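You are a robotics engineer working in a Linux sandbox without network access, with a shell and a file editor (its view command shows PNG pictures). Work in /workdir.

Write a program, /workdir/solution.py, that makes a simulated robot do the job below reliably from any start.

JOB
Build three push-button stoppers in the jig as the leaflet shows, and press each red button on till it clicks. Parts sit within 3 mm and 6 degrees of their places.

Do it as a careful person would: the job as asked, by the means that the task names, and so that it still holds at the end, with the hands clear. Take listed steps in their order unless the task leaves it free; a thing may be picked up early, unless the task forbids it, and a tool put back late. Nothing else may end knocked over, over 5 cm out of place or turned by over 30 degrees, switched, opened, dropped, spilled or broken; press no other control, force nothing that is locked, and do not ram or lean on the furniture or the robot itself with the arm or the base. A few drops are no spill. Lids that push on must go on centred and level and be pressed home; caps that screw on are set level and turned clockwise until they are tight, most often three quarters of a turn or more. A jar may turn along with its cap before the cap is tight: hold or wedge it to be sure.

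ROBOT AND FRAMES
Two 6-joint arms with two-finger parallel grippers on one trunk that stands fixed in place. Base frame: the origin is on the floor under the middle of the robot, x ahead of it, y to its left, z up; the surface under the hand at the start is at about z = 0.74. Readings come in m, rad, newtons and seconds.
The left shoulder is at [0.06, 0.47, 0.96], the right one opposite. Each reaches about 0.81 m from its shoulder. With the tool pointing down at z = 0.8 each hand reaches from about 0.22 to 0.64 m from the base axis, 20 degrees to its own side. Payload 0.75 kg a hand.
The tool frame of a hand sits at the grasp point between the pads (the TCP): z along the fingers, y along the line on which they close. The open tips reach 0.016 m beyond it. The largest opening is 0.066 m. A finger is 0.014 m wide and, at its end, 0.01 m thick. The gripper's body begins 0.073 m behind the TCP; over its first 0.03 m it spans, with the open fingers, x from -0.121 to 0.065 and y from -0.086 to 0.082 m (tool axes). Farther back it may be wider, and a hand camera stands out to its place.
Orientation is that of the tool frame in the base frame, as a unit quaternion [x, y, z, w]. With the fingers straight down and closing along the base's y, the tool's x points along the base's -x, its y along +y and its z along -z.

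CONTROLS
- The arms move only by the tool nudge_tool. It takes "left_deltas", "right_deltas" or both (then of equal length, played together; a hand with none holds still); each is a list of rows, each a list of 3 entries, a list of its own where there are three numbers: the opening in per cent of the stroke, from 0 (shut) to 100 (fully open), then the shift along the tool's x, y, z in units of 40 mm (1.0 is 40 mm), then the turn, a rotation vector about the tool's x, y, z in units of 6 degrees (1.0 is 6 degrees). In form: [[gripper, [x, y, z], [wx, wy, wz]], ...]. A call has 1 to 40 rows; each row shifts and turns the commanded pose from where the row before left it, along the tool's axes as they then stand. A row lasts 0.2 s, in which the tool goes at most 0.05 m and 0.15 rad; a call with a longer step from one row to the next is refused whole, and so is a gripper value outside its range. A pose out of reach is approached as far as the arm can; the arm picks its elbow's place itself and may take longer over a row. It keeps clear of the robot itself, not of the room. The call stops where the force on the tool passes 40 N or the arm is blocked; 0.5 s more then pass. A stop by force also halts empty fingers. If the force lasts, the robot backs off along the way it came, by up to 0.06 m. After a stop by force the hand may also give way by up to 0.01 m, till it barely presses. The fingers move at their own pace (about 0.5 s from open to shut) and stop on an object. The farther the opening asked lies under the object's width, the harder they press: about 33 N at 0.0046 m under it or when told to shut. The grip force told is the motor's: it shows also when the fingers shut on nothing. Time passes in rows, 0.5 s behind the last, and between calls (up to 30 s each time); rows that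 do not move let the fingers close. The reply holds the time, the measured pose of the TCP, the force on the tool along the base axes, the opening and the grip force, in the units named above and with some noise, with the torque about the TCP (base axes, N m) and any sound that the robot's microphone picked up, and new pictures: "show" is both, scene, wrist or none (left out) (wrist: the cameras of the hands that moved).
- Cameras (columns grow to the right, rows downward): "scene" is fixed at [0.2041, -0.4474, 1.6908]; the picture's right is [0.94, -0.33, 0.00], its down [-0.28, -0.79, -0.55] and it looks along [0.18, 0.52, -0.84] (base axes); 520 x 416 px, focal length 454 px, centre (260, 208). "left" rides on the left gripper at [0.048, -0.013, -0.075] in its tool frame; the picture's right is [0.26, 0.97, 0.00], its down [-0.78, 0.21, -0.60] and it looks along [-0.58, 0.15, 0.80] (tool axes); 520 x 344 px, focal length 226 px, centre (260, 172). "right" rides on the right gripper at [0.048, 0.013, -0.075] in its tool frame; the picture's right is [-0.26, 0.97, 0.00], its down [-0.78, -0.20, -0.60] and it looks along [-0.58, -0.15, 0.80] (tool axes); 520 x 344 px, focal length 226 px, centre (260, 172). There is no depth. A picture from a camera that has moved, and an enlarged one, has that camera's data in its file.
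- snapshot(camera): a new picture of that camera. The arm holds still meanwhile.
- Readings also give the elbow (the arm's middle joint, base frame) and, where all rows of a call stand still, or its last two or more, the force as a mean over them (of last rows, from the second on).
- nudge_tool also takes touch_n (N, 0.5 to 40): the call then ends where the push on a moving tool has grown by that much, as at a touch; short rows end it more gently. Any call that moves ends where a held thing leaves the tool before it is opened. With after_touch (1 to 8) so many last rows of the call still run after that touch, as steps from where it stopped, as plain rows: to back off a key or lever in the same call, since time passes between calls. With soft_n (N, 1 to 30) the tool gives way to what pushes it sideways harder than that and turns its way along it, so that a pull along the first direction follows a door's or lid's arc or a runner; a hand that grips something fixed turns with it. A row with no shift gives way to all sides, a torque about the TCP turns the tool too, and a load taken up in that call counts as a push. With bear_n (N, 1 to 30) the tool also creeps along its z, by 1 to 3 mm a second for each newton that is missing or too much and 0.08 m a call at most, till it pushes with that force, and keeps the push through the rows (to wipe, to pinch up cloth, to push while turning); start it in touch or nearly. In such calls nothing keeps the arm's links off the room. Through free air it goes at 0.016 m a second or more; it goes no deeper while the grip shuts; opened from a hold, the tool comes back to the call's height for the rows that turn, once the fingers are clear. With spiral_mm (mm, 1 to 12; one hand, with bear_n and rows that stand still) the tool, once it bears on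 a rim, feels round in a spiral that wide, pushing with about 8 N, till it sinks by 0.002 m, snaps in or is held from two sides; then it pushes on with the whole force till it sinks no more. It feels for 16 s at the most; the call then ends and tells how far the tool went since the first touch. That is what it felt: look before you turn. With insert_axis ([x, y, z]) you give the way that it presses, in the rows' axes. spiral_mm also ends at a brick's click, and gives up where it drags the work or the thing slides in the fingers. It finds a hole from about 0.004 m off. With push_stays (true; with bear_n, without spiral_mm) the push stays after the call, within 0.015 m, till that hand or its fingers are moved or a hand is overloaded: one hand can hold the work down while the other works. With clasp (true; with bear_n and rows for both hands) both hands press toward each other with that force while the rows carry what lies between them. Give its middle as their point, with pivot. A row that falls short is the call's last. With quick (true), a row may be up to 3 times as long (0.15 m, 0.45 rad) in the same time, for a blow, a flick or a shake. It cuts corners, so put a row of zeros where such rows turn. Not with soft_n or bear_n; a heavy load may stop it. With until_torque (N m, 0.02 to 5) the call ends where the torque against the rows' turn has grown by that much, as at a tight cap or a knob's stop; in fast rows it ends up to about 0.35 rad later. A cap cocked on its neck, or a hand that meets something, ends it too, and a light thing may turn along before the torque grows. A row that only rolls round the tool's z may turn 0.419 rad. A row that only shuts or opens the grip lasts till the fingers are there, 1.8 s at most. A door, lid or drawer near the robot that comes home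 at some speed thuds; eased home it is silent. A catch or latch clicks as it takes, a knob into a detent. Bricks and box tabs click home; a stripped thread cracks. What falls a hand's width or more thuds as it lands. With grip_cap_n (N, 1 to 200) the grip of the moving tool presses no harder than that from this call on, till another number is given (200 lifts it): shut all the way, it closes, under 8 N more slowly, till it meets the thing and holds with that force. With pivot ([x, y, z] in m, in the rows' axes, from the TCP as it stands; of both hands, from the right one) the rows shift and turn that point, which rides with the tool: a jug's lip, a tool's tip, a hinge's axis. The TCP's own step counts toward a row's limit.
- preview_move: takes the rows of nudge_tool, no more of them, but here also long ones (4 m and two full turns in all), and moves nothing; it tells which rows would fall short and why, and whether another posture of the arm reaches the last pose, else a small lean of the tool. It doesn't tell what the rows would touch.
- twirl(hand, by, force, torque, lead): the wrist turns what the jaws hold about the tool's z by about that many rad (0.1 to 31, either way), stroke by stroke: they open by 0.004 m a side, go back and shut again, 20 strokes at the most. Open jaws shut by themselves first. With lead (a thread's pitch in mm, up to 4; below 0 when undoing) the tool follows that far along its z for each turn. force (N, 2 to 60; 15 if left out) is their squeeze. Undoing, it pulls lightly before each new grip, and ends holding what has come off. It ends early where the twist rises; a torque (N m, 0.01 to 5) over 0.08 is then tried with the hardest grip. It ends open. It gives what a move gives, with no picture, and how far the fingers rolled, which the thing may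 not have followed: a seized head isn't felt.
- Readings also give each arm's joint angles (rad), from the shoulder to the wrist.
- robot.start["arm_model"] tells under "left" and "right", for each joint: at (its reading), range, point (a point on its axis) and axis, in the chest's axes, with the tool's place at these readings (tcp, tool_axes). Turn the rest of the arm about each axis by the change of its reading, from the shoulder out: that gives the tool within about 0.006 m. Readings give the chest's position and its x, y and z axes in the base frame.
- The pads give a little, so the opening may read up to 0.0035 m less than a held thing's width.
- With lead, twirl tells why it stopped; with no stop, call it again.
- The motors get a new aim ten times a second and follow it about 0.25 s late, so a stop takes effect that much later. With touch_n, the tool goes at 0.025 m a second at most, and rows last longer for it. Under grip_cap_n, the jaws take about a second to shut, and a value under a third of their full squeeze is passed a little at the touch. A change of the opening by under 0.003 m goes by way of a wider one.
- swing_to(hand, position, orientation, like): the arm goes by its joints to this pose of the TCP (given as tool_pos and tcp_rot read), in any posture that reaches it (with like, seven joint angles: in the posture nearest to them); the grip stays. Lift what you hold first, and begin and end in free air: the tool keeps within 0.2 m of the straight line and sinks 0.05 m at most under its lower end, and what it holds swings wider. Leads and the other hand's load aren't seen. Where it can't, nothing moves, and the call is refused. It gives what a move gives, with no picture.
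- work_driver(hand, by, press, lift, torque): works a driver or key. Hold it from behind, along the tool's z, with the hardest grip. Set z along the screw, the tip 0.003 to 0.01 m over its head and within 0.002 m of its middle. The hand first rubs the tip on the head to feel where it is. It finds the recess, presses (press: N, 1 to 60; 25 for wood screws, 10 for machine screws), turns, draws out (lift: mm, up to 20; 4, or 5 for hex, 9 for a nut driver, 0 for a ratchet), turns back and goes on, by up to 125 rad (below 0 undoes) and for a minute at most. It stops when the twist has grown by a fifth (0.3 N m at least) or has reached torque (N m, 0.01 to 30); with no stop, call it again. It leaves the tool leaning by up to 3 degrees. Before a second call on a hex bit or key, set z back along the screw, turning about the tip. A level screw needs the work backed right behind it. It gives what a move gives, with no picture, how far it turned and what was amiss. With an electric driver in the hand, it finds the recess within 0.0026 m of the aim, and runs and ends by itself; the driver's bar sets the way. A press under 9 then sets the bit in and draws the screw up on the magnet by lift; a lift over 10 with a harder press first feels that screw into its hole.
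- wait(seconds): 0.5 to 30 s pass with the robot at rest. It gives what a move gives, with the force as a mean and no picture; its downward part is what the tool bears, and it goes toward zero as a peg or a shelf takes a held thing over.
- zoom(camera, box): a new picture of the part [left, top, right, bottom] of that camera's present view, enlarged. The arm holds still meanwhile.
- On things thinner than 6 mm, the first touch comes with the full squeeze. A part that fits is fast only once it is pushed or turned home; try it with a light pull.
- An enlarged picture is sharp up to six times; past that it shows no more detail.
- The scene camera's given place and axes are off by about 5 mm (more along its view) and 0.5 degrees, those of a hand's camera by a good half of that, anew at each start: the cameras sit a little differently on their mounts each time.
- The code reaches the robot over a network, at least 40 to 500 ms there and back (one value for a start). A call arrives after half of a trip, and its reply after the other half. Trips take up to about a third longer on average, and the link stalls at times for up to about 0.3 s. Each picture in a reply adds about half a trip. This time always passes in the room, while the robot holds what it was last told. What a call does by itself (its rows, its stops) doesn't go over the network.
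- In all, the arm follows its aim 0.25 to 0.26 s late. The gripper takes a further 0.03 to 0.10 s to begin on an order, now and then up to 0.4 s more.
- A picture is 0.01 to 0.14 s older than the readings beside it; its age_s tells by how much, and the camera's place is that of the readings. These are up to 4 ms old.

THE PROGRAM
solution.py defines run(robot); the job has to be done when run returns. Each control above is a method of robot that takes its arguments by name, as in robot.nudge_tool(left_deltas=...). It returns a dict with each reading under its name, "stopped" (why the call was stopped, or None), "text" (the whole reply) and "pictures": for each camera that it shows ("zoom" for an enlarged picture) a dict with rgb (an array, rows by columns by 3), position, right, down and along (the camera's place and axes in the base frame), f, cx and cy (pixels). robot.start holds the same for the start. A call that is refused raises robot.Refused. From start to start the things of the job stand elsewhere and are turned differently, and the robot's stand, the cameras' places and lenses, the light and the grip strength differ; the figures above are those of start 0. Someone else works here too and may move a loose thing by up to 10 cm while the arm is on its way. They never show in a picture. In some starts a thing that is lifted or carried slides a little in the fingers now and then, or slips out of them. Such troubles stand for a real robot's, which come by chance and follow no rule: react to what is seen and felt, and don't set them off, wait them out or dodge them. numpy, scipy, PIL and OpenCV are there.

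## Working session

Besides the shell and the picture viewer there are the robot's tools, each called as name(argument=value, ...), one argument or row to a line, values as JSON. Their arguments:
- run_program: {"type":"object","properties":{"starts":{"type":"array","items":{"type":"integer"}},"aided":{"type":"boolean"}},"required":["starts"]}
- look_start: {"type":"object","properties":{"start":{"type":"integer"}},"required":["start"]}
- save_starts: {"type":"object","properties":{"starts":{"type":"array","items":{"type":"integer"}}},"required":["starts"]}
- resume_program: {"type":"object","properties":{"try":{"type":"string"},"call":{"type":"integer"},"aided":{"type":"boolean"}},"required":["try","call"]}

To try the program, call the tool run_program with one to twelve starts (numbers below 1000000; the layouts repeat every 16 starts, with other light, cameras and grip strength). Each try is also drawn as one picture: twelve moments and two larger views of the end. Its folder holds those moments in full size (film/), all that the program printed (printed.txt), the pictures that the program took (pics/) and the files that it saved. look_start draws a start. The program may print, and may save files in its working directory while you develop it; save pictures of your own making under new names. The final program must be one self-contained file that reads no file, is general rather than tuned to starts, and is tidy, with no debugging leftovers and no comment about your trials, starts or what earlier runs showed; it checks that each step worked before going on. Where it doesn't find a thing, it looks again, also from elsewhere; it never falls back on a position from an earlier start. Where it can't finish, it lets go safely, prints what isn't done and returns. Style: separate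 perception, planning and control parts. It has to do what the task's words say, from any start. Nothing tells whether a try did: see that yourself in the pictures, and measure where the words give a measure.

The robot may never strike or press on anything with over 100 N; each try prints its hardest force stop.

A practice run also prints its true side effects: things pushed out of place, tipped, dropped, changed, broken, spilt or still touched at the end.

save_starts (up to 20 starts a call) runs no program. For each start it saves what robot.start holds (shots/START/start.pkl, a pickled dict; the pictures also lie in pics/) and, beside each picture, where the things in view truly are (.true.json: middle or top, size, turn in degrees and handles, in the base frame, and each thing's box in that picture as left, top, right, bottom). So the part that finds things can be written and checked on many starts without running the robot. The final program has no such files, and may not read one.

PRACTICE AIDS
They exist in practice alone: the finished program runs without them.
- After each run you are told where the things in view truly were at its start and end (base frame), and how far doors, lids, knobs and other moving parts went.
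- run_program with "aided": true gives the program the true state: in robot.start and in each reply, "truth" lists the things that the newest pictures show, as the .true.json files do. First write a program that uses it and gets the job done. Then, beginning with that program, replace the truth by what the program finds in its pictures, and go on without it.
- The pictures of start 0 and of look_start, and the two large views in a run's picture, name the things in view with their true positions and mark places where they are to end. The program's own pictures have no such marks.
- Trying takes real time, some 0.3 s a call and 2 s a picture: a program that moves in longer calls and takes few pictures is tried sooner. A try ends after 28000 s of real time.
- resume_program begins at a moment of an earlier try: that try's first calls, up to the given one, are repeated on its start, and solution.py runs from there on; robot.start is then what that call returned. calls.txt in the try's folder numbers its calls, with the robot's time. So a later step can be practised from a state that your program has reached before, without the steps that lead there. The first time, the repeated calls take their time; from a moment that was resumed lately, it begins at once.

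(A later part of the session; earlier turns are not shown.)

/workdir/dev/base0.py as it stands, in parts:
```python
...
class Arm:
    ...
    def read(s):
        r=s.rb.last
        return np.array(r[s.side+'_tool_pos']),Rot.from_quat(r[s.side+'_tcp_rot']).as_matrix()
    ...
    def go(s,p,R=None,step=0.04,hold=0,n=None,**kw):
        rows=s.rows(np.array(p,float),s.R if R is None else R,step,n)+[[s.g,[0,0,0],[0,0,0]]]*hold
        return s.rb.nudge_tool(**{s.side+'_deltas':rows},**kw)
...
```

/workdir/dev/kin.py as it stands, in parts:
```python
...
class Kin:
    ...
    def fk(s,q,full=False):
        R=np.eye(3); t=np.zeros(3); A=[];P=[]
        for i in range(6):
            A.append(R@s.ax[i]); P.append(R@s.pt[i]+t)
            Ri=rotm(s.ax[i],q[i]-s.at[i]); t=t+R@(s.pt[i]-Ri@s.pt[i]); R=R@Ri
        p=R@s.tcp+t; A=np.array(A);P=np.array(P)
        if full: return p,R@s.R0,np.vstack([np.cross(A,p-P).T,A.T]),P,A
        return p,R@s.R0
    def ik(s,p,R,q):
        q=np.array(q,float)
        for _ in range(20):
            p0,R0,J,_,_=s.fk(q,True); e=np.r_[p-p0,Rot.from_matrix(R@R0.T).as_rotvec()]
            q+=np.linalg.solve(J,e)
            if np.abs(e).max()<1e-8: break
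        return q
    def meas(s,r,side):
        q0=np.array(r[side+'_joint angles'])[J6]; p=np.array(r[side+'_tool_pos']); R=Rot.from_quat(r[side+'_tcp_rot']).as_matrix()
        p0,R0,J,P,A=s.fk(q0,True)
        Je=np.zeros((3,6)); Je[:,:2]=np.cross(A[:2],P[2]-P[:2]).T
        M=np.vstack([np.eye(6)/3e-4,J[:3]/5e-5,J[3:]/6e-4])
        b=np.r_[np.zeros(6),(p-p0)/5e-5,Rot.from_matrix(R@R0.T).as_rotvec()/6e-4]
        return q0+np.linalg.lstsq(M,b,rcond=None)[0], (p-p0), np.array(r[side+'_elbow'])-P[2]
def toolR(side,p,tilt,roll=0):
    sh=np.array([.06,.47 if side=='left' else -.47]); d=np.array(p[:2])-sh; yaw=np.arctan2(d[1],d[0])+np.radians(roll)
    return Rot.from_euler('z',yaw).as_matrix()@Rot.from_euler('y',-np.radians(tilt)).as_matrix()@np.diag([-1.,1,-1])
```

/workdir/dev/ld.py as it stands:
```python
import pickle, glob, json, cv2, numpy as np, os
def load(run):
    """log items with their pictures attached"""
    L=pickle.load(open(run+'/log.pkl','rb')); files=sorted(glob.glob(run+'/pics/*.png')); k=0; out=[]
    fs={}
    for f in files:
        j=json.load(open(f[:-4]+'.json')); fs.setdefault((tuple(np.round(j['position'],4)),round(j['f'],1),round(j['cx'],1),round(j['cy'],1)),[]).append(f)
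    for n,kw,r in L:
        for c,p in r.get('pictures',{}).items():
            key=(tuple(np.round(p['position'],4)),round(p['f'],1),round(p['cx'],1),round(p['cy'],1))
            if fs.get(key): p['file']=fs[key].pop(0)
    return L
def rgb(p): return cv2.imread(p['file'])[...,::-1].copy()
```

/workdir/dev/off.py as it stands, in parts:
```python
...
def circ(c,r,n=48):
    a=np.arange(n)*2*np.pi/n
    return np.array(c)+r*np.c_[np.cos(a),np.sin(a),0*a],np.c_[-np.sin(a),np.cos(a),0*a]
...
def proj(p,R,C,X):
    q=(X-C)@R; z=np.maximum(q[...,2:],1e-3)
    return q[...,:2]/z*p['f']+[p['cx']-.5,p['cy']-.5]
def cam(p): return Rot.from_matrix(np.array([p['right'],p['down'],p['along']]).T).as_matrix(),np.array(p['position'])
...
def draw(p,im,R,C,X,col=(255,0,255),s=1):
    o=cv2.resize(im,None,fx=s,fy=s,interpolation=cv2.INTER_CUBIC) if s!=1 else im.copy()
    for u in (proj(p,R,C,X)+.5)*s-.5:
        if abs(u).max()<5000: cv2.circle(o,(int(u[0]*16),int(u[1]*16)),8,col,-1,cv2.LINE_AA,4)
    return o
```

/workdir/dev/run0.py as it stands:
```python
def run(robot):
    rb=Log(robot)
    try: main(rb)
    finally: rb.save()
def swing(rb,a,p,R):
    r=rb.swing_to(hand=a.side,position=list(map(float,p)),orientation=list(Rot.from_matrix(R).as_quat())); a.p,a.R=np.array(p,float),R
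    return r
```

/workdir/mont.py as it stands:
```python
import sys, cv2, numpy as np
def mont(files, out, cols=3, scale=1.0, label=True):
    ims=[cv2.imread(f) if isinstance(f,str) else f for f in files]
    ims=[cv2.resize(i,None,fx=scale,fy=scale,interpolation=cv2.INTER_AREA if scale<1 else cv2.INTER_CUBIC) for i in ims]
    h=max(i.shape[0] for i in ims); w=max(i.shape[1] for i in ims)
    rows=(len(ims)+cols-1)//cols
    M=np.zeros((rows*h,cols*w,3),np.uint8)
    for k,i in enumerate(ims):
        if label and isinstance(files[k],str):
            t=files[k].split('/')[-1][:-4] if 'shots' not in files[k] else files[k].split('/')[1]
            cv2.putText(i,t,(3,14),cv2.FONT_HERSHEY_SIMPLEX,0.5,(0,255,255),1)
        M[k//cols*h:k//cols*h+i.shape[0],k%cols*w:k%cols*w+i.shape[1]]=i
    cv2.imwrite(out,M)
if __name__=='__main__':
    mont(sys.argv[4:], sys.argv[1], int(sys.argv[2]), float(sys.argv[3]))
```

```bash
cd /workdir
cat > dev/cal0.py <<'EOF'
CAL0={'left':np.array([5.6,2.9,-.7,-6,20.2,7.9,-1,-1.7,-2.1,-.1,-5.1,.2,5.3,1.1,1.6])*1e-3,'right':np.array([-6.9,3.9,-.5,30,18.3,56.6,-.6,-.1,.3,-1.2,2.6,0,4.5,-2,4])*1e-3}
class TArm(Arm):
    def __init__(s,rb,side):
        super().__init__(rb,side); s.K=Kin(rb.start,side); s.x=CAL0[side]; s.q=s.K.at.copy()
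        p,R=s.read(); c=rb.start['pictures'][side]
        s.mp=R.T@(np.array(c['position'])-p); s.mR=R.T@np.array([c['right'],c['down'],c['along']]).T
    def qm(s): return s.K.meas(s.rb.last,s.side)[0]
    def true(s):
        p,R=s.K.fk(s.qm()+s.x[:6]); return p+s.x[12:],R
    def camera(s):
        p,R=s.true(); return R@Rot.from_rotvec(s.x[9:12]).as_matrix()@s.mR,p+R@(s.mp+s.x[6:9])
    def qfor(s,p,R):
        sh=s.K.pt[1]; w=p-R[:,2]*.2-sh; yaw=np.arctan2(w[1],w[0])*s.K.ax[0][2]
        q=s.K.ik(p-s.x[12:],R,[yaw,.5,1.4,0,.9,0])-s.x[:6]; return q
    def sag(s,q):
        p,R,J,P,A=s.K.fk(q,True); r=np.linalg.norm((P[4]-P[1])[:2])
        return np.array([0,.043*r,.007,0,.002,0])
    def to(s,p,R,**kw):
        q=s.qfor(np.array(p,float),R); return s.go(*s.K.fk(q-s.sag(q)),**kw)
    def sw(s,p,R):
        q=s.qfor(np.array(p,float),R); return swing(s.rb,s,*s.K.fk(q-s.sag(q)))
    def zoom(s,X,r):
        R,C=s.camera(); c=(np.array(X)-C)@R; u=c[:2]/c[2]*225.9+[260,172]; h=max(29,r/c[2]*225.9); w=h*520/344
        return s.rb.zoom(camera=s.side,box=[int(max(0,u[0]-w)),int(max(0,u[1]-h)),int(min(520,u[0]+w)),int(min(344,u[1]+h))])
EOF
cat dev/base0.py dev/kin.py dev/run0.py dev/cal0.py > solution.py; cat >> solution.py <<'EOF'
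def main(rb):
    A={s:TArm(rb,s) for s in ('left','right')}
    for s,sg in (('left',1),('right',-1)):
        p=np.array([.3,.35*sg,.98]); A[s].sw(p,toolR(s,p,0))
    for side,X,r,tilts in (('left',[.494,.297,.746],.028,(-10,20,48)),('left',[.41,.278,.76],.04,(-10,20,48)),('left',[.608,.211,.765],.035,(15,30,48)),('left',[.44,.125,.76],.042,(-10,5,25)),('right',[.461,-.225,.746],.022,(-10,20,48)),('right',[.394,-.239,.751],.02,(-10,20,48))):
        a=A[side]; X=np.array(X)
        for t in tilts:
            R=toolR(side,X,t); p=X-R@np.array([0.0,0,.075+max(0,t)*.0004])
            a.to(p+[0,0,.03],R); a.to(p,R,hold=2,show='wrist'); a.zoom(X,r)
        a.to(p+[0,0,.1],R)
        if X[1]==.125: p=np.array([.3,.35,.98]); a.to(p,toolR(side,p,0))
EOF
```

```text
(no output)
```

run_program(
  starts=[0],
  aided=true,
)

```text
start 0: the program crashed; ended at 17 s after 15 calls; force stops 0; side effects: none; picture: runs/006_start0/film.png
truly, at the start (base frame, m): stopper valve middle [0.337, 0.426, 0.765], turned 36.0 degrees; valve seal middle [0.517, 0.176, 0.746], turned -111.0 degrees; stopper body middle [0.41, 0.278, 0.76], turned 9.0 degrees; button spring middle [0.396, -0.154, 0.751], turned -143.0 degrees; stopper valve middle [0.608, 0.211, 0.765], turned -72.0 degrees; valve seal middle [0.664, 0.324, 0.746], turned 94.0 degrees; stopper body middle [0.345, -0.078, 0.76], turned -3.0 degrees; button spring middle [0.558, -0.066, 0.751], turned 16.0 degrees; stopper valve middle [0.603, 0.054, 0.765], turned 33.0 degrees; valve seal middle [0.494, 0.297, 0.746], turned -173.0 degrees; stopper body middle [0.623, -0.222, 0.76], turned 177.0 degrees; button spring middle [0.394, -0.239, 0.751], turned -16.0 degrees; push button middle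 [0.351, -0.161, 0.746], turned -99.0 degrees; push button middle [0.461, -0.225, 0.746], turned 172.0 degrees; push button middle [0.474, -0.301, 0.746], turned -73.0 degrees
truly, at the end (base frame, m): stopper valve middle [0.337, 0.426, 0.765], turned 36.0 degrees; valve seal middle [0.517, 0.176, 0.746], turned -111.0 degrees; stopper body middle [0.41, 0.278, 0.76], turned 9.0 degrees; button spring middle [0.396, -0.154, 0.751], turned -143.0 degrees; stopper valve middle [0.608, 0.211, 0.765], turned -72.0 degrees; valve seal middle [0.664, 0.324, 0.746], turned 94.0 degrees; stopper body middle [0.345, -0.078, 0.76], turned -3.0 degrees; button spring middle [0.558, -0.066, 0.751], turned 16.0 degrees; stopper valve middle [0.603, 0.054, 0.765], turned 33.0 degrees; valve seal middle [0.494, 0.297, 0.746], turned -173.0 degrees; stopper body middle [0.623, -0.222, 0.76], turned 177.0 degrees; button spring middle [0.394, -0.239, 0.751], turned -16.0 degrees; push button middle [0.351, -0.161, 0.746], turned -99.0 degrees; push button middle [0.461, -0.225, 0.746], turned 172.0 degrees; push button middle [0.474, -0.301, 0.746], turned -73.0 degrees; blue handled key middle [0.59, 0.595, 0.779], turned 0.0 degrees
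Traceback (most recent call last):
  File "solution.py", line 79, in run
    try: main(rb)
         ~~~~^^^^
  File "solution.py", line 116, in main
    a.to(p+[0,0,.03],R); a.to(p,R,hold=2,show='wrist'); a.zoom(X,r)
                                                        ~~~~~~^^^^^
  File "solution.py", line 107, in zoom
    return s.rb.zoom(camera=s.side,box=[int(max(0,u[0]-w)),int(max(0,u[1]-h)),int(min(520,u[0]+w)),int(min(344,u[1]+h))])
           ~~~~~~~~~^^^^^^^^^^^^^^^^^^^^^^^^^^^^^^^^^^^^^^^^^^^^^^^^^^^^^^^^^^^^^^^^^^^^^^^^^^^^^^^^^^^^^^^^^^^^^^^^^^^^^
  File "solution.py", line 14, in f
    r=getattr(s.r,n)(**kw); s.items.append((n,kw,s.strip(r)))
Refused: -113 is not a number from 0 to 344
```

```bash
cd /workdir; python3 mont.py tmp/a.png 3 1 $(ls runs/006_start0/pics/*zoom.png | head -9);  python3 mont.py tmp/b.png 3 1 $(ls runs/006_start0/pics/*zoom.png | tail -9)
```

```text
(no output)
```

View /workdir/tmp/a.png

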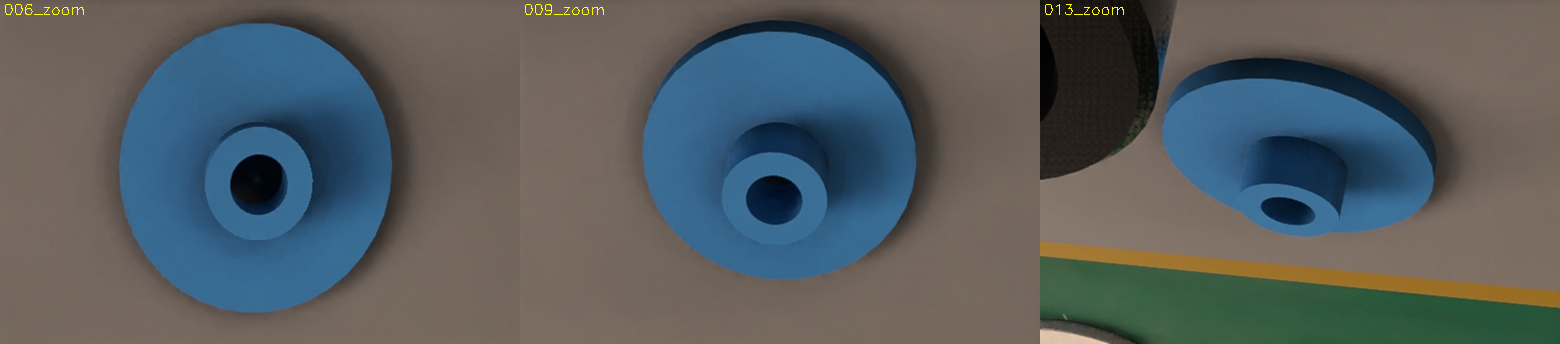

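View /workdir/tmp/b.png

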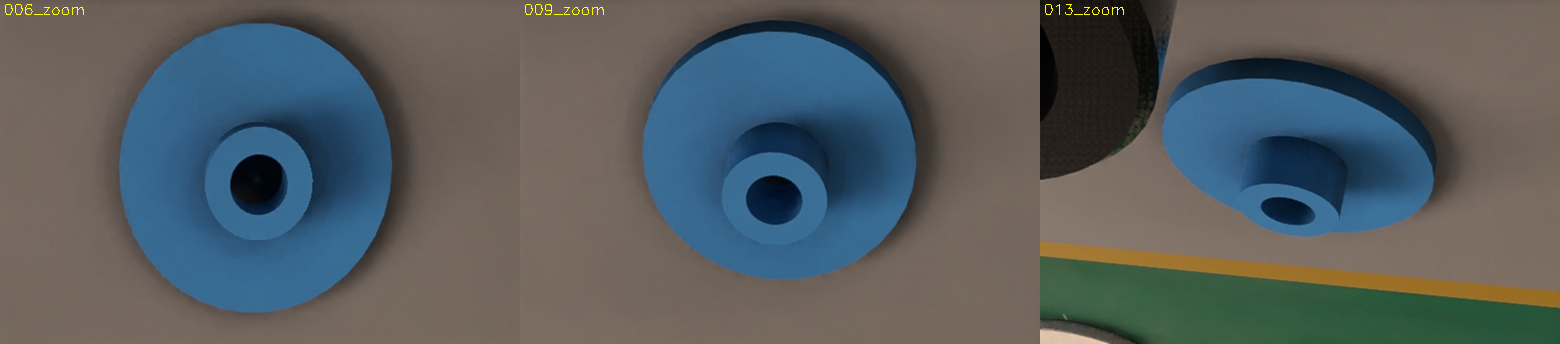

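```bash
cd /workdir; python3 - <<'EOF'
import sys; sys.path.insert(0,'dev')
from ld import *
L=load('runs/006_start0')
for n,kw,r in L:
    if 'left_tool_pos' in r: print(n,r['left_tool_pos'],r['left_joint angles'],r['stopped'],[l for l in r['text'].split('\n') if not l.startswith(('left','right','chest','clock'))])
EOF
```

```text
start [0.3598, 0.2125, 1.0438] [0.709, 0.136, 0.0, 1.454, 0.002, 1.573, 0.705] None []
swing_to [0.2998, 0.3452, 0.9798] [0.476, -0.271, 0.0, 2.129, 0.005, 1.255, 0.01] None []
swing_to [0.2996, 0.3464, 0.979] [0.473, -0.271, 0.0, 2.133, 0.003, 1.255, 0.007] None []
nudge_tool [0.5008, 0.2919, 0.8517] [0.382, 0.642, 0.0, 1.321, 0.005, 1.323, -0.01] None []
nudge_tool [0.5075, 0.2892, 0.8263] [0.382, 0.693, 0.0, 1.319, 0.005, 1.26, -0.01] None []
nudge_tool [0.4679, 0.3054, 0.853] [0.382, 0.276, 0.0, 1.993, 0.005, 0.508, -0.005] None []
nudge_tool [0.4705, 0.3043, 0.832] [0.382, 0.323, 0.0, 2.018, 0.009, 0.414, -0.005] None []
nudge_tool [0.4299, 0.3231, 0.8393] [0.384, 0.204, 0.0, 2.496, 0.028, -0.412, -0.021] None []
nudge_tool [0.4309, 0.3226, 0.8155] [0.386, 0.311, 0.0, 2.498, 0.031, -0.536, -0.019] None []
nudge_tool [0.4243, 0.3247, 0.9039] [0.387, -0.045, 0.0, 2.47, 0.131, -0.127, -0.122] None []
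nudge_tool [0.4243, 0.3222, 0.9036] [0.391, -0.047, 0.0, 2.433, 0.286, -0.035, -0.283] None []
nudge_tool [0.4479, 0.3121, 0.8904] [0.394, 0.063, 0.0, 2.356, 0.204, -0.072, -0.202] None []
```

```bash
cd /workdir
cat dev/base0.py dev/kin.py dev/run0.py dev/cal0.py > solution.py; cat >> solution.py <<'EOF'
def main(rb):
    A={s:TArm(rb,s) for s in ('left','right')}
    for s,sg in (('left',1),('right',-1)):
        p=np.array([.3,.35*sg,.98]); A[s].sw(p,toolR(s,p,0))
    for side,X,r,tilts in (('left',[.608,.211,.765],.035,(5,25,42)),('left',[.44,.125,.76],.042,(-10,5,22)),('right',[.623,-.222,.76],.04,(0,20,44)),('right',[.461,-.225,.746],.022,(-10,10,25)),('right',[.558,-.066,.751],.02,(5,25,45))):
        a=A[side]; X=np.array(X)
        for t in tilts:
            R=toolR(side,X,t); p=X-R@np.array([0.0,0,.075+max(0,t)*.0004])
            a.to(p+[0,0,.03],R); a.to(p,R,hold=2,show='wrist'); a.zoom(X,r); print(a.qm())
        a.to(p+[0,0,.06],toolR(side,X,15))
        if X[1]==.125: p=np.array([.3,.35,.98]); a.to(p,toolR(side,p,0))
    # the right gripper seen by the left camera
    a=A['right']; l=A['left']
    p=np.array([.36,-.05,.86]); a.g=25; a.to(p,toolR('right',p,0,-54))
    for roll in (-54,36,-100):
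        a.to(p,toolR('right',p,0,roll),hold=2)
        q=np.array([.36,.19,.92]); l.to(q,toolR('left',q,25,-47),hold=2,show='wrist'); l.zoom(p+[0,0,.04],.09); l.zoom(p,.02)
EOF
```

```text
(no output)
```

run_program(
  starts=[0],
  aided=true,
)

```text
start 0: the program ran to its end; ended at 81 s after 66 calls; force stops 0; side effects: none; picture: runs/007_start0/film.png
truly, at the start (base frame, m): stopper valve middle [0.337, 0.426, 0.765], turned 36.0 degrees; valve seal middle [0.517, 0.176, 0.746], turned -111.0 degrees; stopper body middle [0.41, 0.278, 0.76], turned 9.0 degrees; button spring middle [0.396, -0.154, 0.751], turned -143.0 degrees; stopper valve middle [0.608, 0.211, 0.765], turned -72.0 degrees; valve seal middle [0.664, 0.324, 0.746], turned 94.0 degrees; stopper body middle [0.345, -0.078, 0.76], turned -3.0 degrees; button spring middle [0.558, -0.066, 0.751], turned 16.0 degrees; stopper valve middle [0.603, 0.054, 0.765], turned 33.0 degrees; valve seal middle [0.494, 0.297, 0.746], turned -173.0 degrees; stopper body middle [0.623, -0.222, 0.76], turned 177.0 degrees; button spring middle [0.394, -0.239, 0.751], turned -16.0 degrees; push button middle [0.351, -0.161, 0.746], turned -99.0 degrees; push button middle [0.461, -0.225, 0.746], turned 172.0 degrees; push button middle [0.474, -0.301, 0.746], turned -73.0 degrees
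truly, at the end (base frame, m): valve seal middle [0.517, 0.176, 0.746], turned -111.0 degrees; stopper body middle [0.41, 0.278, 0.76], turned 9.0 degrees; button spring middle [0.396, -0.154, 0.751], turned -143.0 degrees; stopper valve middle [0.608, 0.211, 0.765], turned -72.0 degrees; valve seal middle [0.664, 0.324, 0.746], turned 94.0 degrees; stopper body middle [0.345, -0.078, 0.76], turned -3.0 degrees; button spring middle [0.558, -0.066, 0.751], turned 16.0 degrees; stopper valve middle [0.603, 0.054, 0.765], turned 33.0 degrees; valve seal middle [0.494, 0.297, 0.746], turned -173.0 degrees; stopper body middle [0.623, -0.222, 0.76], turned 177.0 degrees; button spring middle [0.394, -0.239, 0.751], turned -16.0 degrees; push button middle [0.351, -0.161, 0.746], turned -99.0 degrees; push button middle [0.461, -0.225, 0.746], turned 172.0 degrees; push button middle [0.474, -0.301, 0.746], turned -73.0 degrees
[ 0.4427  0.9494  0.7453  0.0029  1.3212 -0.0071]
[ 0.4429  0.5989  1.47   -0.0003  0.5971 -0.0003]
[ 0.4429  0.4882  1.8563  0.0241  0.0298 -0.0189]
[0.7435 0.8592 0.946  0.0065 1.47   0.0031]
[ 0.7422  0.5935  1.4333  0.0076  0.9912 -0.0017]
[ 0.743   0.3882  1.8541  0.0089  0.4779 -0.0031]
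[ 0.432   1.1352  0.4065 -0.0303  1.5618 -0.0519]
[ 0.4318  0.7036  1.2709 -0.0313  0.7817 -0.0491]
[ 0.4284  0.4915  1.8499 -0.0298 -0.002  -0.0578]
[ 0.5577  0.6911  1.2725 -0.0239  1.3092 -0.0661]
[ 0.5589  0.4074  1.7727 -0.0213  0.7496 -0.0631]
[ 0.5599  0.2675  2.089  -0.0019  0.314  -0.0819]
[ 0.6913  1.2012  0.2579 -0.0312  1.5686 -0.0449]
[ 0.6922  0.7053  1.2698 -0.0282  0.6895 -0.0521]
[ 0.6898  0.5493  1.7518 -0.0439  0.0229 -0.0349]
```

```bash
cd /workdir; python3 mont.py tmp/a.png 3 1 $(ls runs/007_start0/pics/*zoom.png | head -9);  python3 mont.py tmp/b.png 3 1 $(ls runs/007_start0/pics/*zoom.png | tail -n +10)
```

```text
(no output)
```

View /workdir/tmp/a.png

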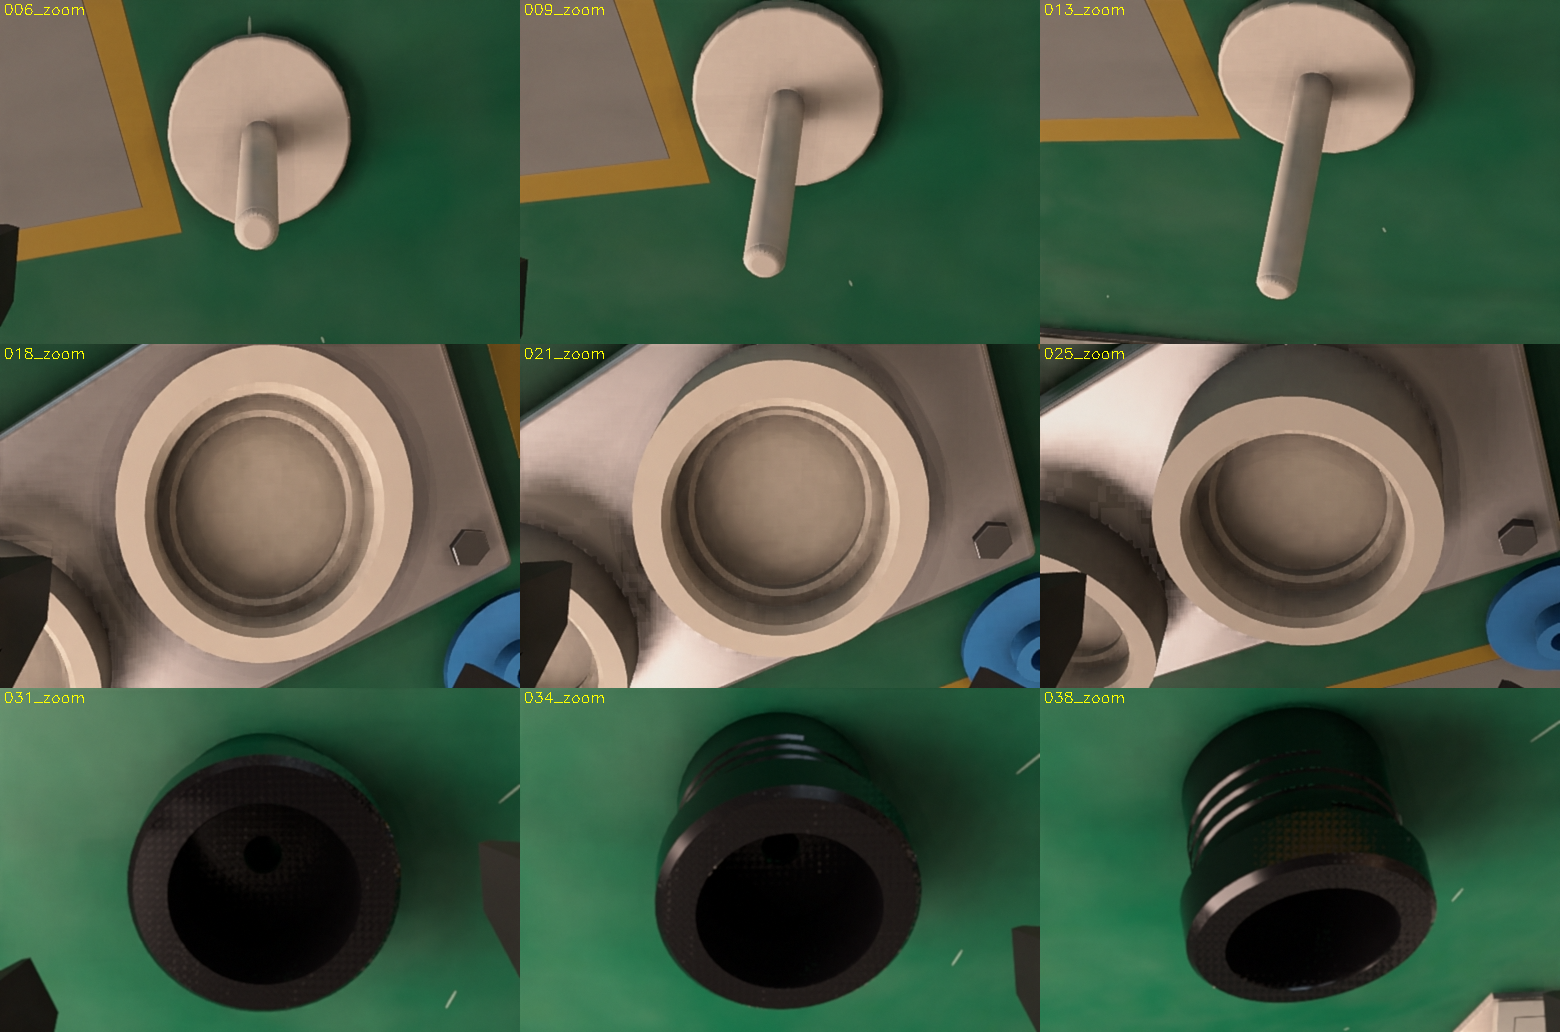

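View /workdir/tmp/b.png

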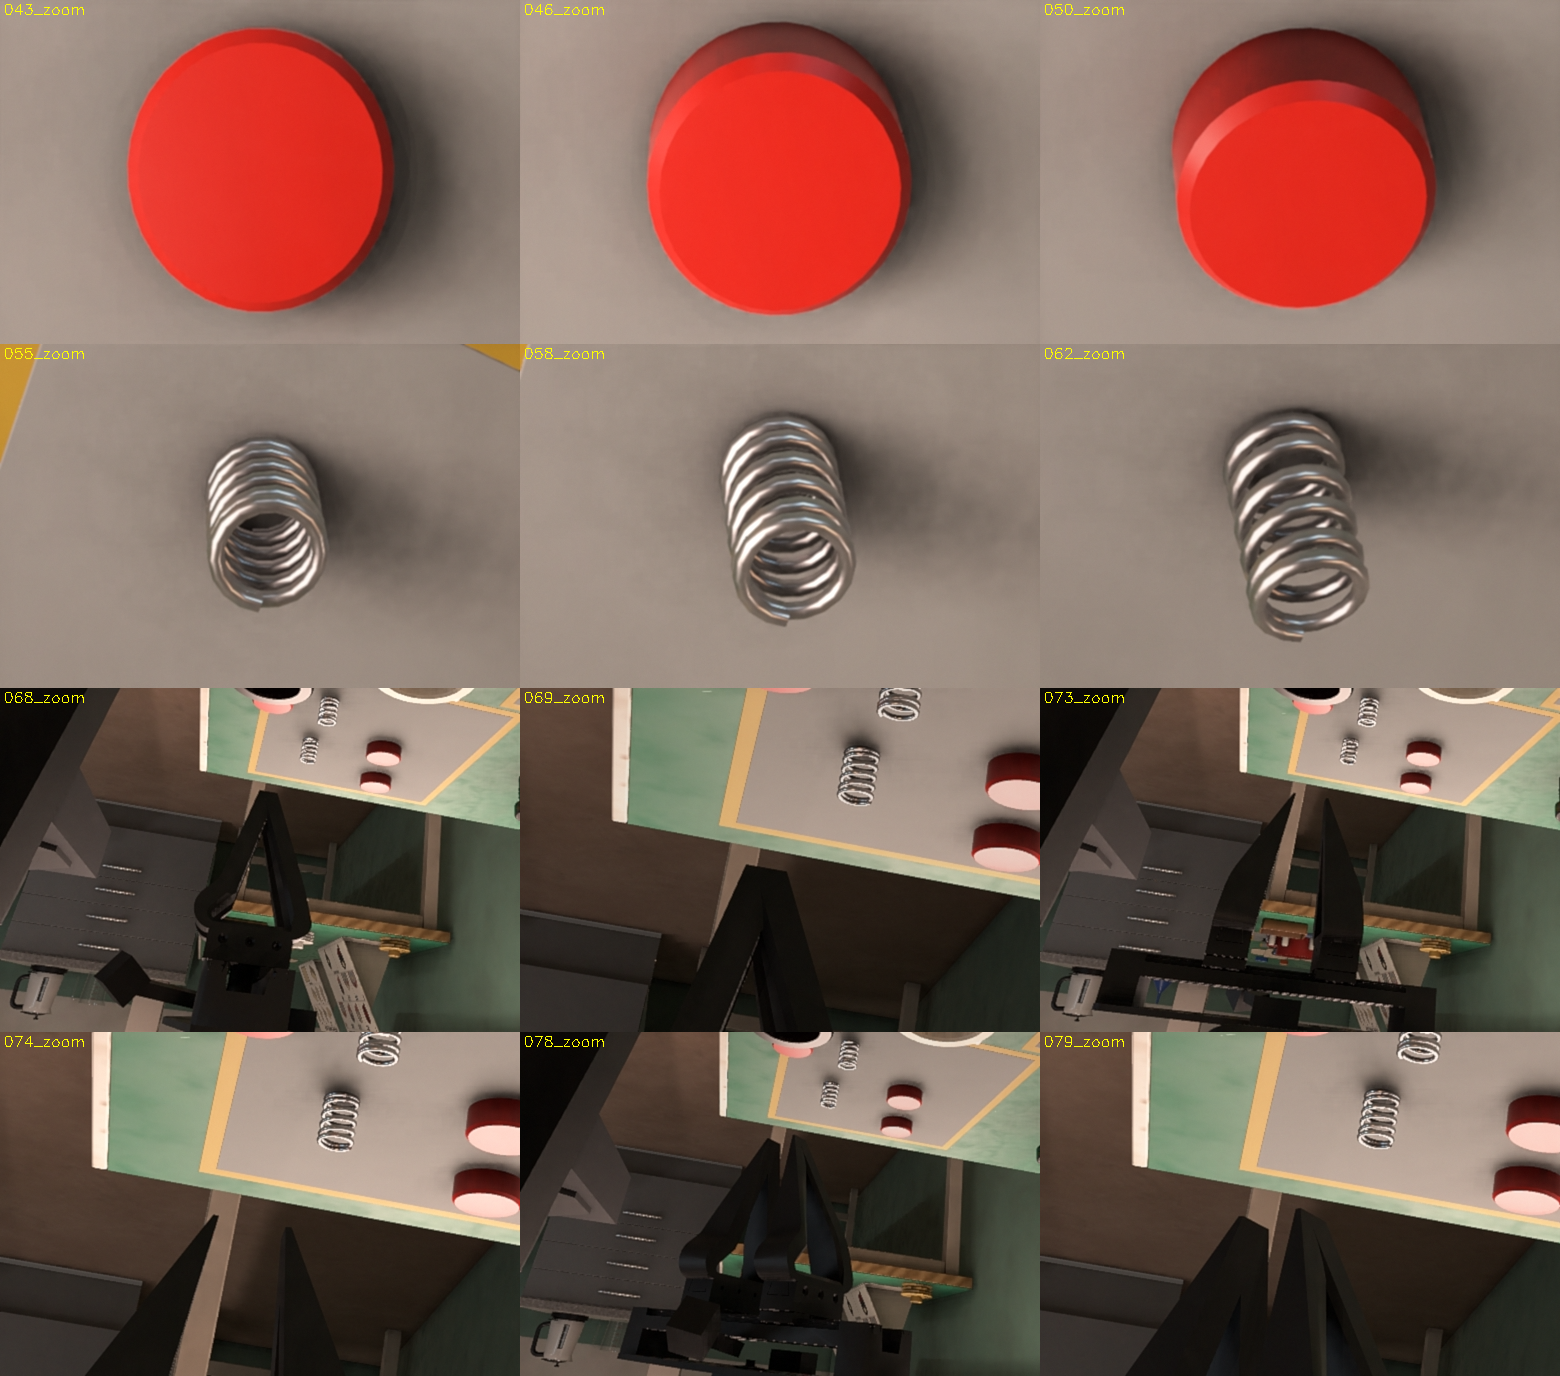

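```bash
cd /workdir; cat > dev/meas.py <<'EOF'
import sys; sys.path.insert(0,'dev'); sys.path.insert(0,'.')
from off import *
from kin import *
from mont import mont
np.set_printoptions(precision=2, suppress=True, linewidth=200)
CAL0={'left':np.array([5.6,2.9,-.7,-6,20.2,7.9,-1,-1.7,-2.1,-.1,-5.1,.2,5.3,1.1,1.6])*1e-3,'right':np.array([-6.9,3.9,-.5,30,18.3,56.6,-.6,-.1,.3,-1.2,2.6,0,4.5,-2,4])*1e-3}
def zooms(run):
    L=load(run); st=L[0][2]; out={}; last=st
    for n,kw,r in L:
        if 'left_tool_pos' in r: last=r
        if n=='zoom':
            side=kw['camera']; K=Kin(st,side); x=CAL0[side]; p=r['pictures']['zoom']; q=K.meas(last,side)[0]
            p0,R0=K.fk(q); Rc,C=cam(p); mp=R0.T@(C-p0); mR=R0.T@Rc
            p1,R1=K.fk(q+x[:6]); out[int(p['file'][-12:-9])]=(p,rgb(p),R1@Rot.from_rotvec(x[9:12]).as_matrix()@mR,p1+x[12:]+R1@(mp+x[6:9]))
    return out
def hidden(X,C,solid,e=2e-4):
    d=C-X; h=np.zeros(len(X),bool)
    for ri,ro,z0,z1 in solid:
        t0=np.maximum((z0+e-X[:,2])/d[:,2],0); t1=(z1-e-X[:,2])/d[:,2]
        tm=np.clip(-(X[:,:2]*d[:,:2]).sum(1)/(d[:,:2]**2).sum(1),t0,np.maximum(t0,t1))
        rr=lambda t:np.linalg.norm(X[:,:2]+t[:,None]*d[:,:2],axis=1)
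        h|=(t1>t0)&(rr(tm)<ro-e)&(np.maximum(rr(t0),rr(t1))>ri+e)
    return h
def fit(views,org,g,shape,fixed=(),rngs=(14,10,7,5,4,3,3,2.5,2.5),thr=3):
    keys=[k for k in g if k not in fixed]; g=dict(g); offs=np.zeros((len(views),3)); org=np.array(org,float)
    def pts(g):
        rims,solid=shape(**{k:v*1e-3 for k,v in g.items()}); P=[circ([0,0,z],r,90) for r,z in rims]
        return np.vstack([a for a,b in P]),np.vstack([b for a,b in P]),solid
    for it,rng in enumerate((0,)+rngs):
        X,T,solid=pts(g); D=[]
        for vi,(p,im,R,C) in enumerate(views):
            f=cv2.GaussianBlur(np.sqrt(im.astype(np.float32))*16,(0,0),1.0 if rng else 2)
            o=org+offs[vi]; vis=~hidden(X,C-o,solid)
            u=proj(p,R,C,X+o); t=proj(p,R,C,X+o+T*1e-4)-u; t/=np.linalg.norm(t,axis=1)[:,None]; n=np.c_[t[:,1],-t[:,0]]
            if rng==0:
                gx=cv2.Sobel(f,-1,1,0)/8; gy=cv2.Sobel(f,-1,0,1)/8; best=-1
                for dz in np.arange(-.002,.0021,.001):
                  for dx in np.arange(-.003,.0031,.0003):
                    O=np.array([[dx,dy,dz] for dy in np.arange(-.003,.0031,.0003)])
                    uu=proj(p,R,C,X[vis][None]+org+O[:,None]).astype(np.float32); rm=lambda I:cv2.remap(I,uu[...,0],uu[...,1],1)
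                    sc=np.minimum(np.linalg.norm(rm(gx)*n[vis,:1]+rm(gy)*n[vis,1:],axis=2),6).sum(1)
                    if sc.max()>best: best=sc.max(); offs[vi]=O[sc.argmax()]
                continue
            s=np.arange(-rng-1,rng+1.01,.5); G=(u[:,None]+n[:,None]*s[None,:,None]).astype(np.float32)
            pr=cv2.remap(f,G[...,0],G[...,1],1,borderMode=cv2.BORDER_REPLICATE); d=np.linalg.norm(pr[:,2:]-pr[:,:-2],axis=2); ss=s[1:-1]
            pk=(d[:,1:-1]>=d[:,2:])&(d[:,1:-1]>=d[:,:-2])&(d[:,1:-1]>thr)
            k=np.where(pk,np.minimum(d[:,1:-1],12)/(1+(ss[1:-1]/(rng/3))**2),-1).argmax(1)+1; i=np.arange(len(k))
            a,b,c=d[i,k-1],d[i,k],d[i,k+1]; off=ss[k]+.25*(a-c)/np.minimum(a-2*b+c,-1e-6)
            D.append((u+n*off[:,None],n,vis&pk.any(1)))
        if rng==0: continue
        def res(x):
            X=pts({**g,**dict(zip(keys,x))})[0]; O=x[len(keys):].reshape(-1,3)*1e-3
            r=[((proj(p,R,C,X+org+o)-e)*n).sum(1)[ok] for (p,im,R,C),o,(e,n,ok) in zip(views,O,D)]
            return np.concatenate(r+[(O-np.r_[O.mean(0)[:2],0]).ravel()*1e3*.9,(x[:len(keys)]-[g[k] for k in keys])*.5])
        o=least_squares(res,np.r_[[g[k] for k in keys],offs.ravel()*1e3],loss='cauchy',f_scale=1); g.update(zip(keys,o.x)); offs=o.x[len(keys):].reshape(-1,3)*1e-3
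    print({k:round(float(v),2) for k,v in g.items()},(offs*1e3).tolist().__repr__()[:0],(offs*1e3).ravel(),np.median(abs(o.fun)).round(2))
    X,T,solid=pts(g)
    return [draw(p,im,R,C,(X+org+o)[~hidden(X,C-org-o,solid)],(0,255,0))[...,::-1].copy() for (p,im,R,C),o in zip(views,offs)]
if __name__=='__main__':
    Z6=zooms('runs/006_start0'); Z=zooms('runs/007_start0'); I=[]
    I+=fit([Z6[k] for k in (6,9,13)],[.494,.297,.74],dict(R=22,t=3,r=8.3,H=11.5,h=4.4),lambda R,t,r,H,h:([(R,0),(R,t),(r,t),(r,H),(h,H)],[(0,R,0,t),(h,r,t,H)]))
    I+=fit([Z[k] for k in (6,9,13)],[.608,.211,.74],dict(R=20.5,t=3,r=4,H=51,h=2.7,c=1.3),lambda R,t,r,H,h,c:([(R,0.0007),(R-.0005,t),(r,t),(r,H-c),(h,H)],[(0,R,0,t-.0005),(0,r,t,H-c)]),rngs=(5,4,3,3,2,2))
    I+=fit([Z[k] for k in (18,21,25)],[.44,.125,.74],dict(Ro=34,Ri=26.5,H=30.5,Rb=24.3,Hc=28,Hs=12,Rp=22,Hp=8),lambda Ro,Ri,H,Rb,Hc,Hs,Rp,Hp:([(Ro,H),(Ri,H),(Rb,Hc),(Rb,Hs),(Rp,Hs),(Rp,Hp),(Ro,Hp)],[(Ri,Ro,Hc,H),(Rb,Ro,Hs,Hc),(Rp,Ro,0,Hs)]),fixed=('H',),rngs=(6,5,4,3,3,2,2))
    I+=fit([Z[k] for k in (31,34,38)],[.623,-.222,.74],dict(R=29,Rt=27.5,H=40,Ri=20,c=1.5,Hf=28,Rl=23.5,h=4.7,Hb=14),lambda R,Rt,H,Ri,c,Hf,Rl,h,Hb:([(R,H-c),(Rt,H),(Ri,H),(R,Hf),(Rl,0),(h,Hb)],[(Ri,R,Hf,H-c),(Ri,Rt,H-c,H),(Ri,Rl,0,Hf),(h,Rl,0,Hb)]),rngs=(10,8,6,5,4,3,3,2,2),thr=1.5)
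    I+=fit([Z[k] for k in (43,46,50)],[.461,-.225,.74],dict(R=16.5,Rt=15,H=12,c=1.5),lambda R,Rt,H,c:([(R,H-c),(Rt,H),(R,0)],[(0,R,0,H-c),(0,Rt,0,H)]),rngs=(10,8,6,5,4,3,3,2,2))
    mont(I,'tmp/a.png',3,.9)
EOF
python3 dev/meas.py
```

```text
{'R': 22.5, 't': 3.14, 'r': 8.5, 'H': 11.17, 'h': 4.5}  [ 0.74 -0.66  0.5   1.08 -1.08  0.11  1.66 -1.78 -0.17] 0.19
{'R': 20.92, 't': 2.6, 'r': 3.75, 'H': 50.46, 'h': 2.89, 'c': 0.84}  [ 0.34 -0.64  1.1   1.13 -0.88 -0.42  1.8  -1.08 -0.53] 0.67
{'Ro': 33.97, 'Ri': 27.4, 'H': 30.5, 'Rb': 24.41, 'Hc': 30.84, 'Hs': 14.19, 'Rp': 21.34, 'Hp': 14.17}  [ 0.15  0.24  0.72  0.16  0.28 -0.18 -0.21 -0.41 -0.44] 0.38
{'R': 29.14, 'Rt': 27.69, 'H': 39.24, 'Ri': 20.48, 'c': 1.76, 'Hf': 27.17, 'Rl': 24.72, 'h': 4.56, 'Hb': 12.9}  [ 1.14  0.83 -0.08  1.69  1.1  -0.12  3.75  0.27  0.87] 0.33
{'R': 16.53, 'Rt': 15.05, 'H': 11.82, 'c': 1.68}  [-0.07 -0.39 -0.07  0.61  0.19  0.15  1.41  0.55  0.33] 0.23
```

View /workdir/tmp/a.png

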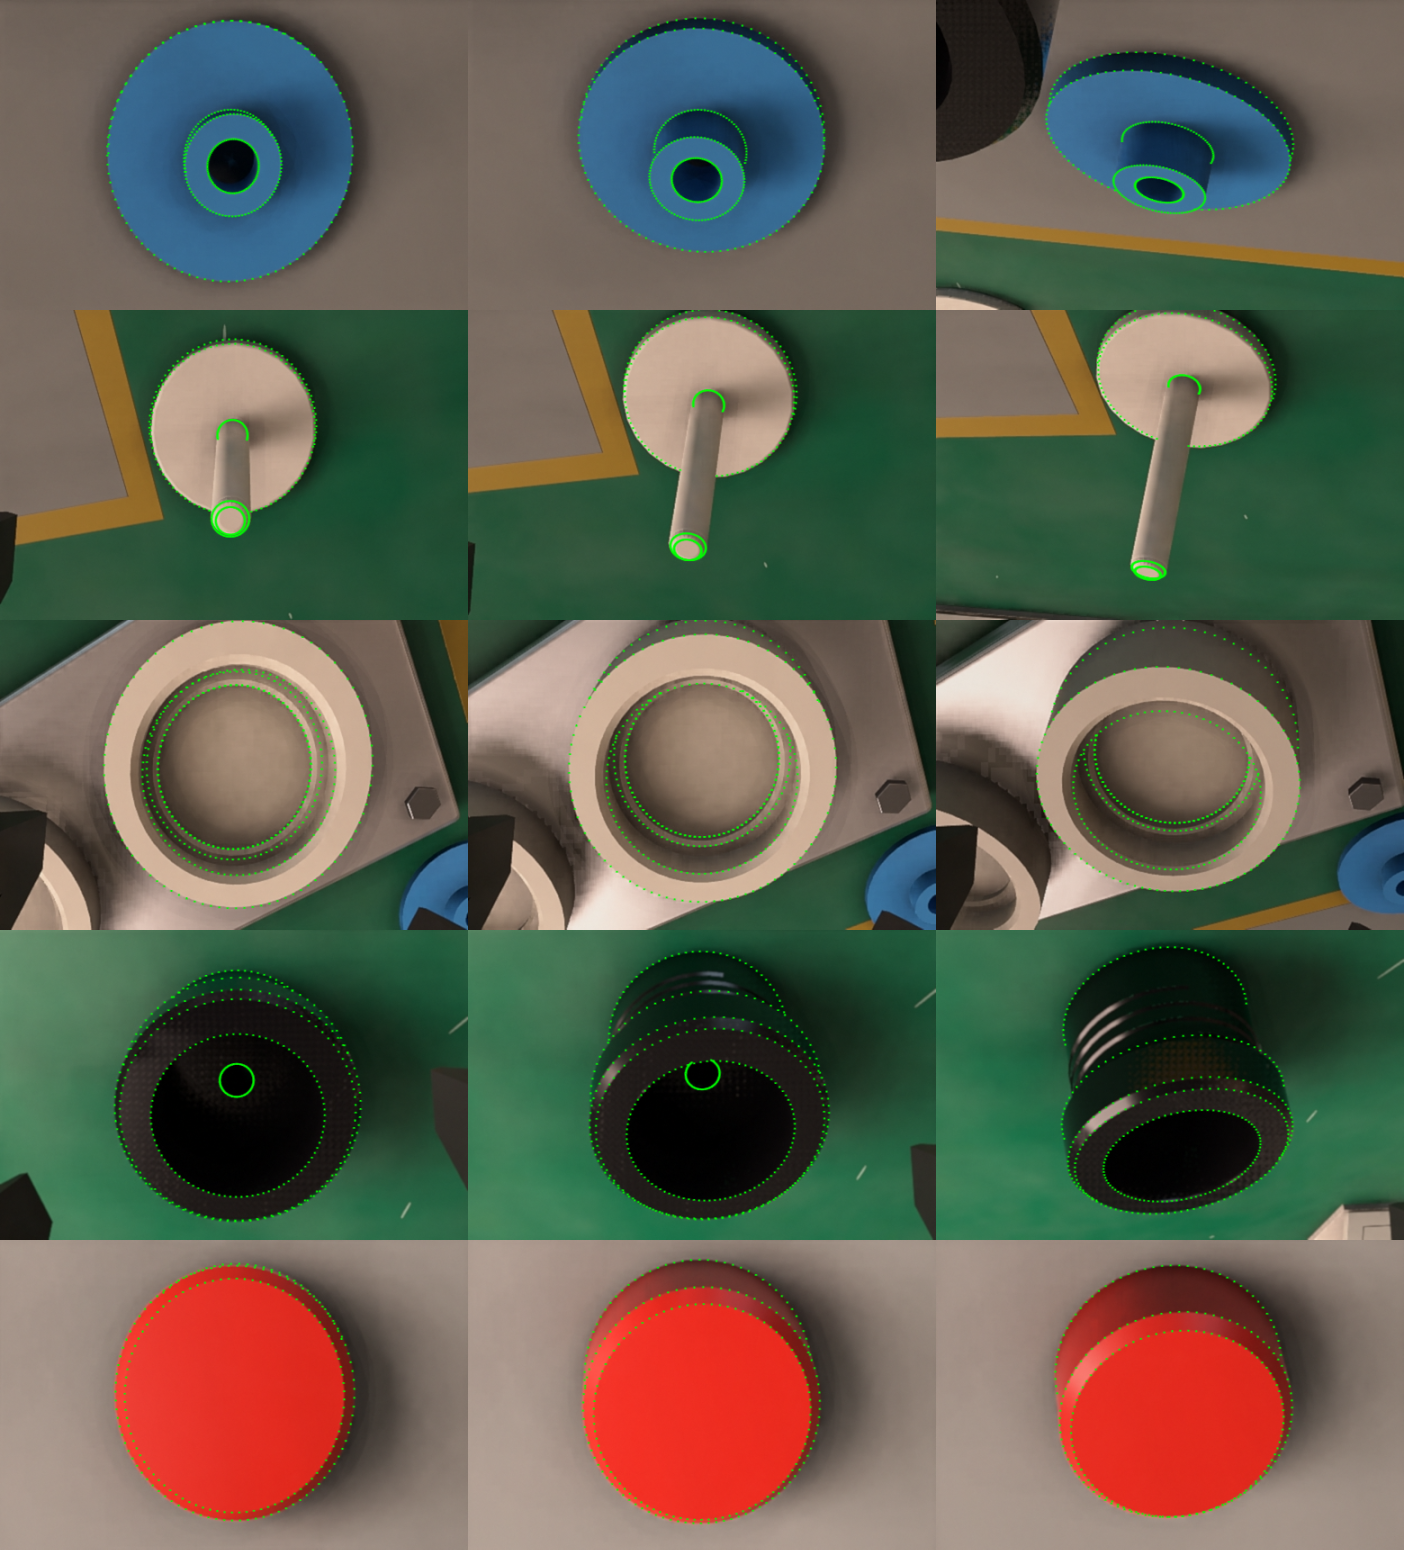

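```bash
cd /workdir; cat > tmp/m2.py <<'EOF'
import sys; sys.path.insert(0,'dev')
from meas import *
Z=zooms('runs/007_start0')
for Hs,Rp in ((10,23),(12,23)):
  I=fit([Z[k] for k in (18,21,25)],[.44,.125,.74],dict(Ro=34,Ri=27.3,H=30.5,Rb=25.2,Hc=28.5,Hs=Hs,Rp=Rp),lambda Ro,Ri,H,Rb,Hc,Hs,Rp:([(Ro,H),(Ri,H),(Rb,Hc),(Rb,Hs),(Rp,Hs)],[(Ri,Ro,Hc,H),(Rb,Ro,Hs,Hc),(Rp,Ro,0,Hs)]),fixed=('H',),rngs=(4,4,3,3,2,2))
o=[]
for k,i in zip((18,21,25),I):
    im=Z[k][1][:,100:430,::-1].astype(np.float32); b=cv2.GaussianBlur(im,(0,0),8); o.append(np.clip((im-b)*3+b*.5+64,0,255).astype(np.uint8))
mont(o+[i[:,100:430] for i in I],'tmp/a.png',3,1.5)
EOF
python3 tmp/m2.py
```

```text
{'Ro': 33.95, 'Ri': 27.4, 'H': 30.5, 'Rb': 25.47, 'Hc': 28.49, 'Hs': 11.82, 'Rp': 22.5}  [-0.05  0.24  0.32  0.14  0.32 -0.02 -0.28 -0.37 -0.28] 0.19
{'Ro': 33.95, 'Ri': 27.4, 'H': 30.5, 'Rb': 25.46, 'Hc': 28.5, 'Hs': 11.97, 'Rp': 22.96}  [-0.02  0.24  0.3   0.14  0.32  0.01 -0.27 -0.37 -0.31] 0.21
```

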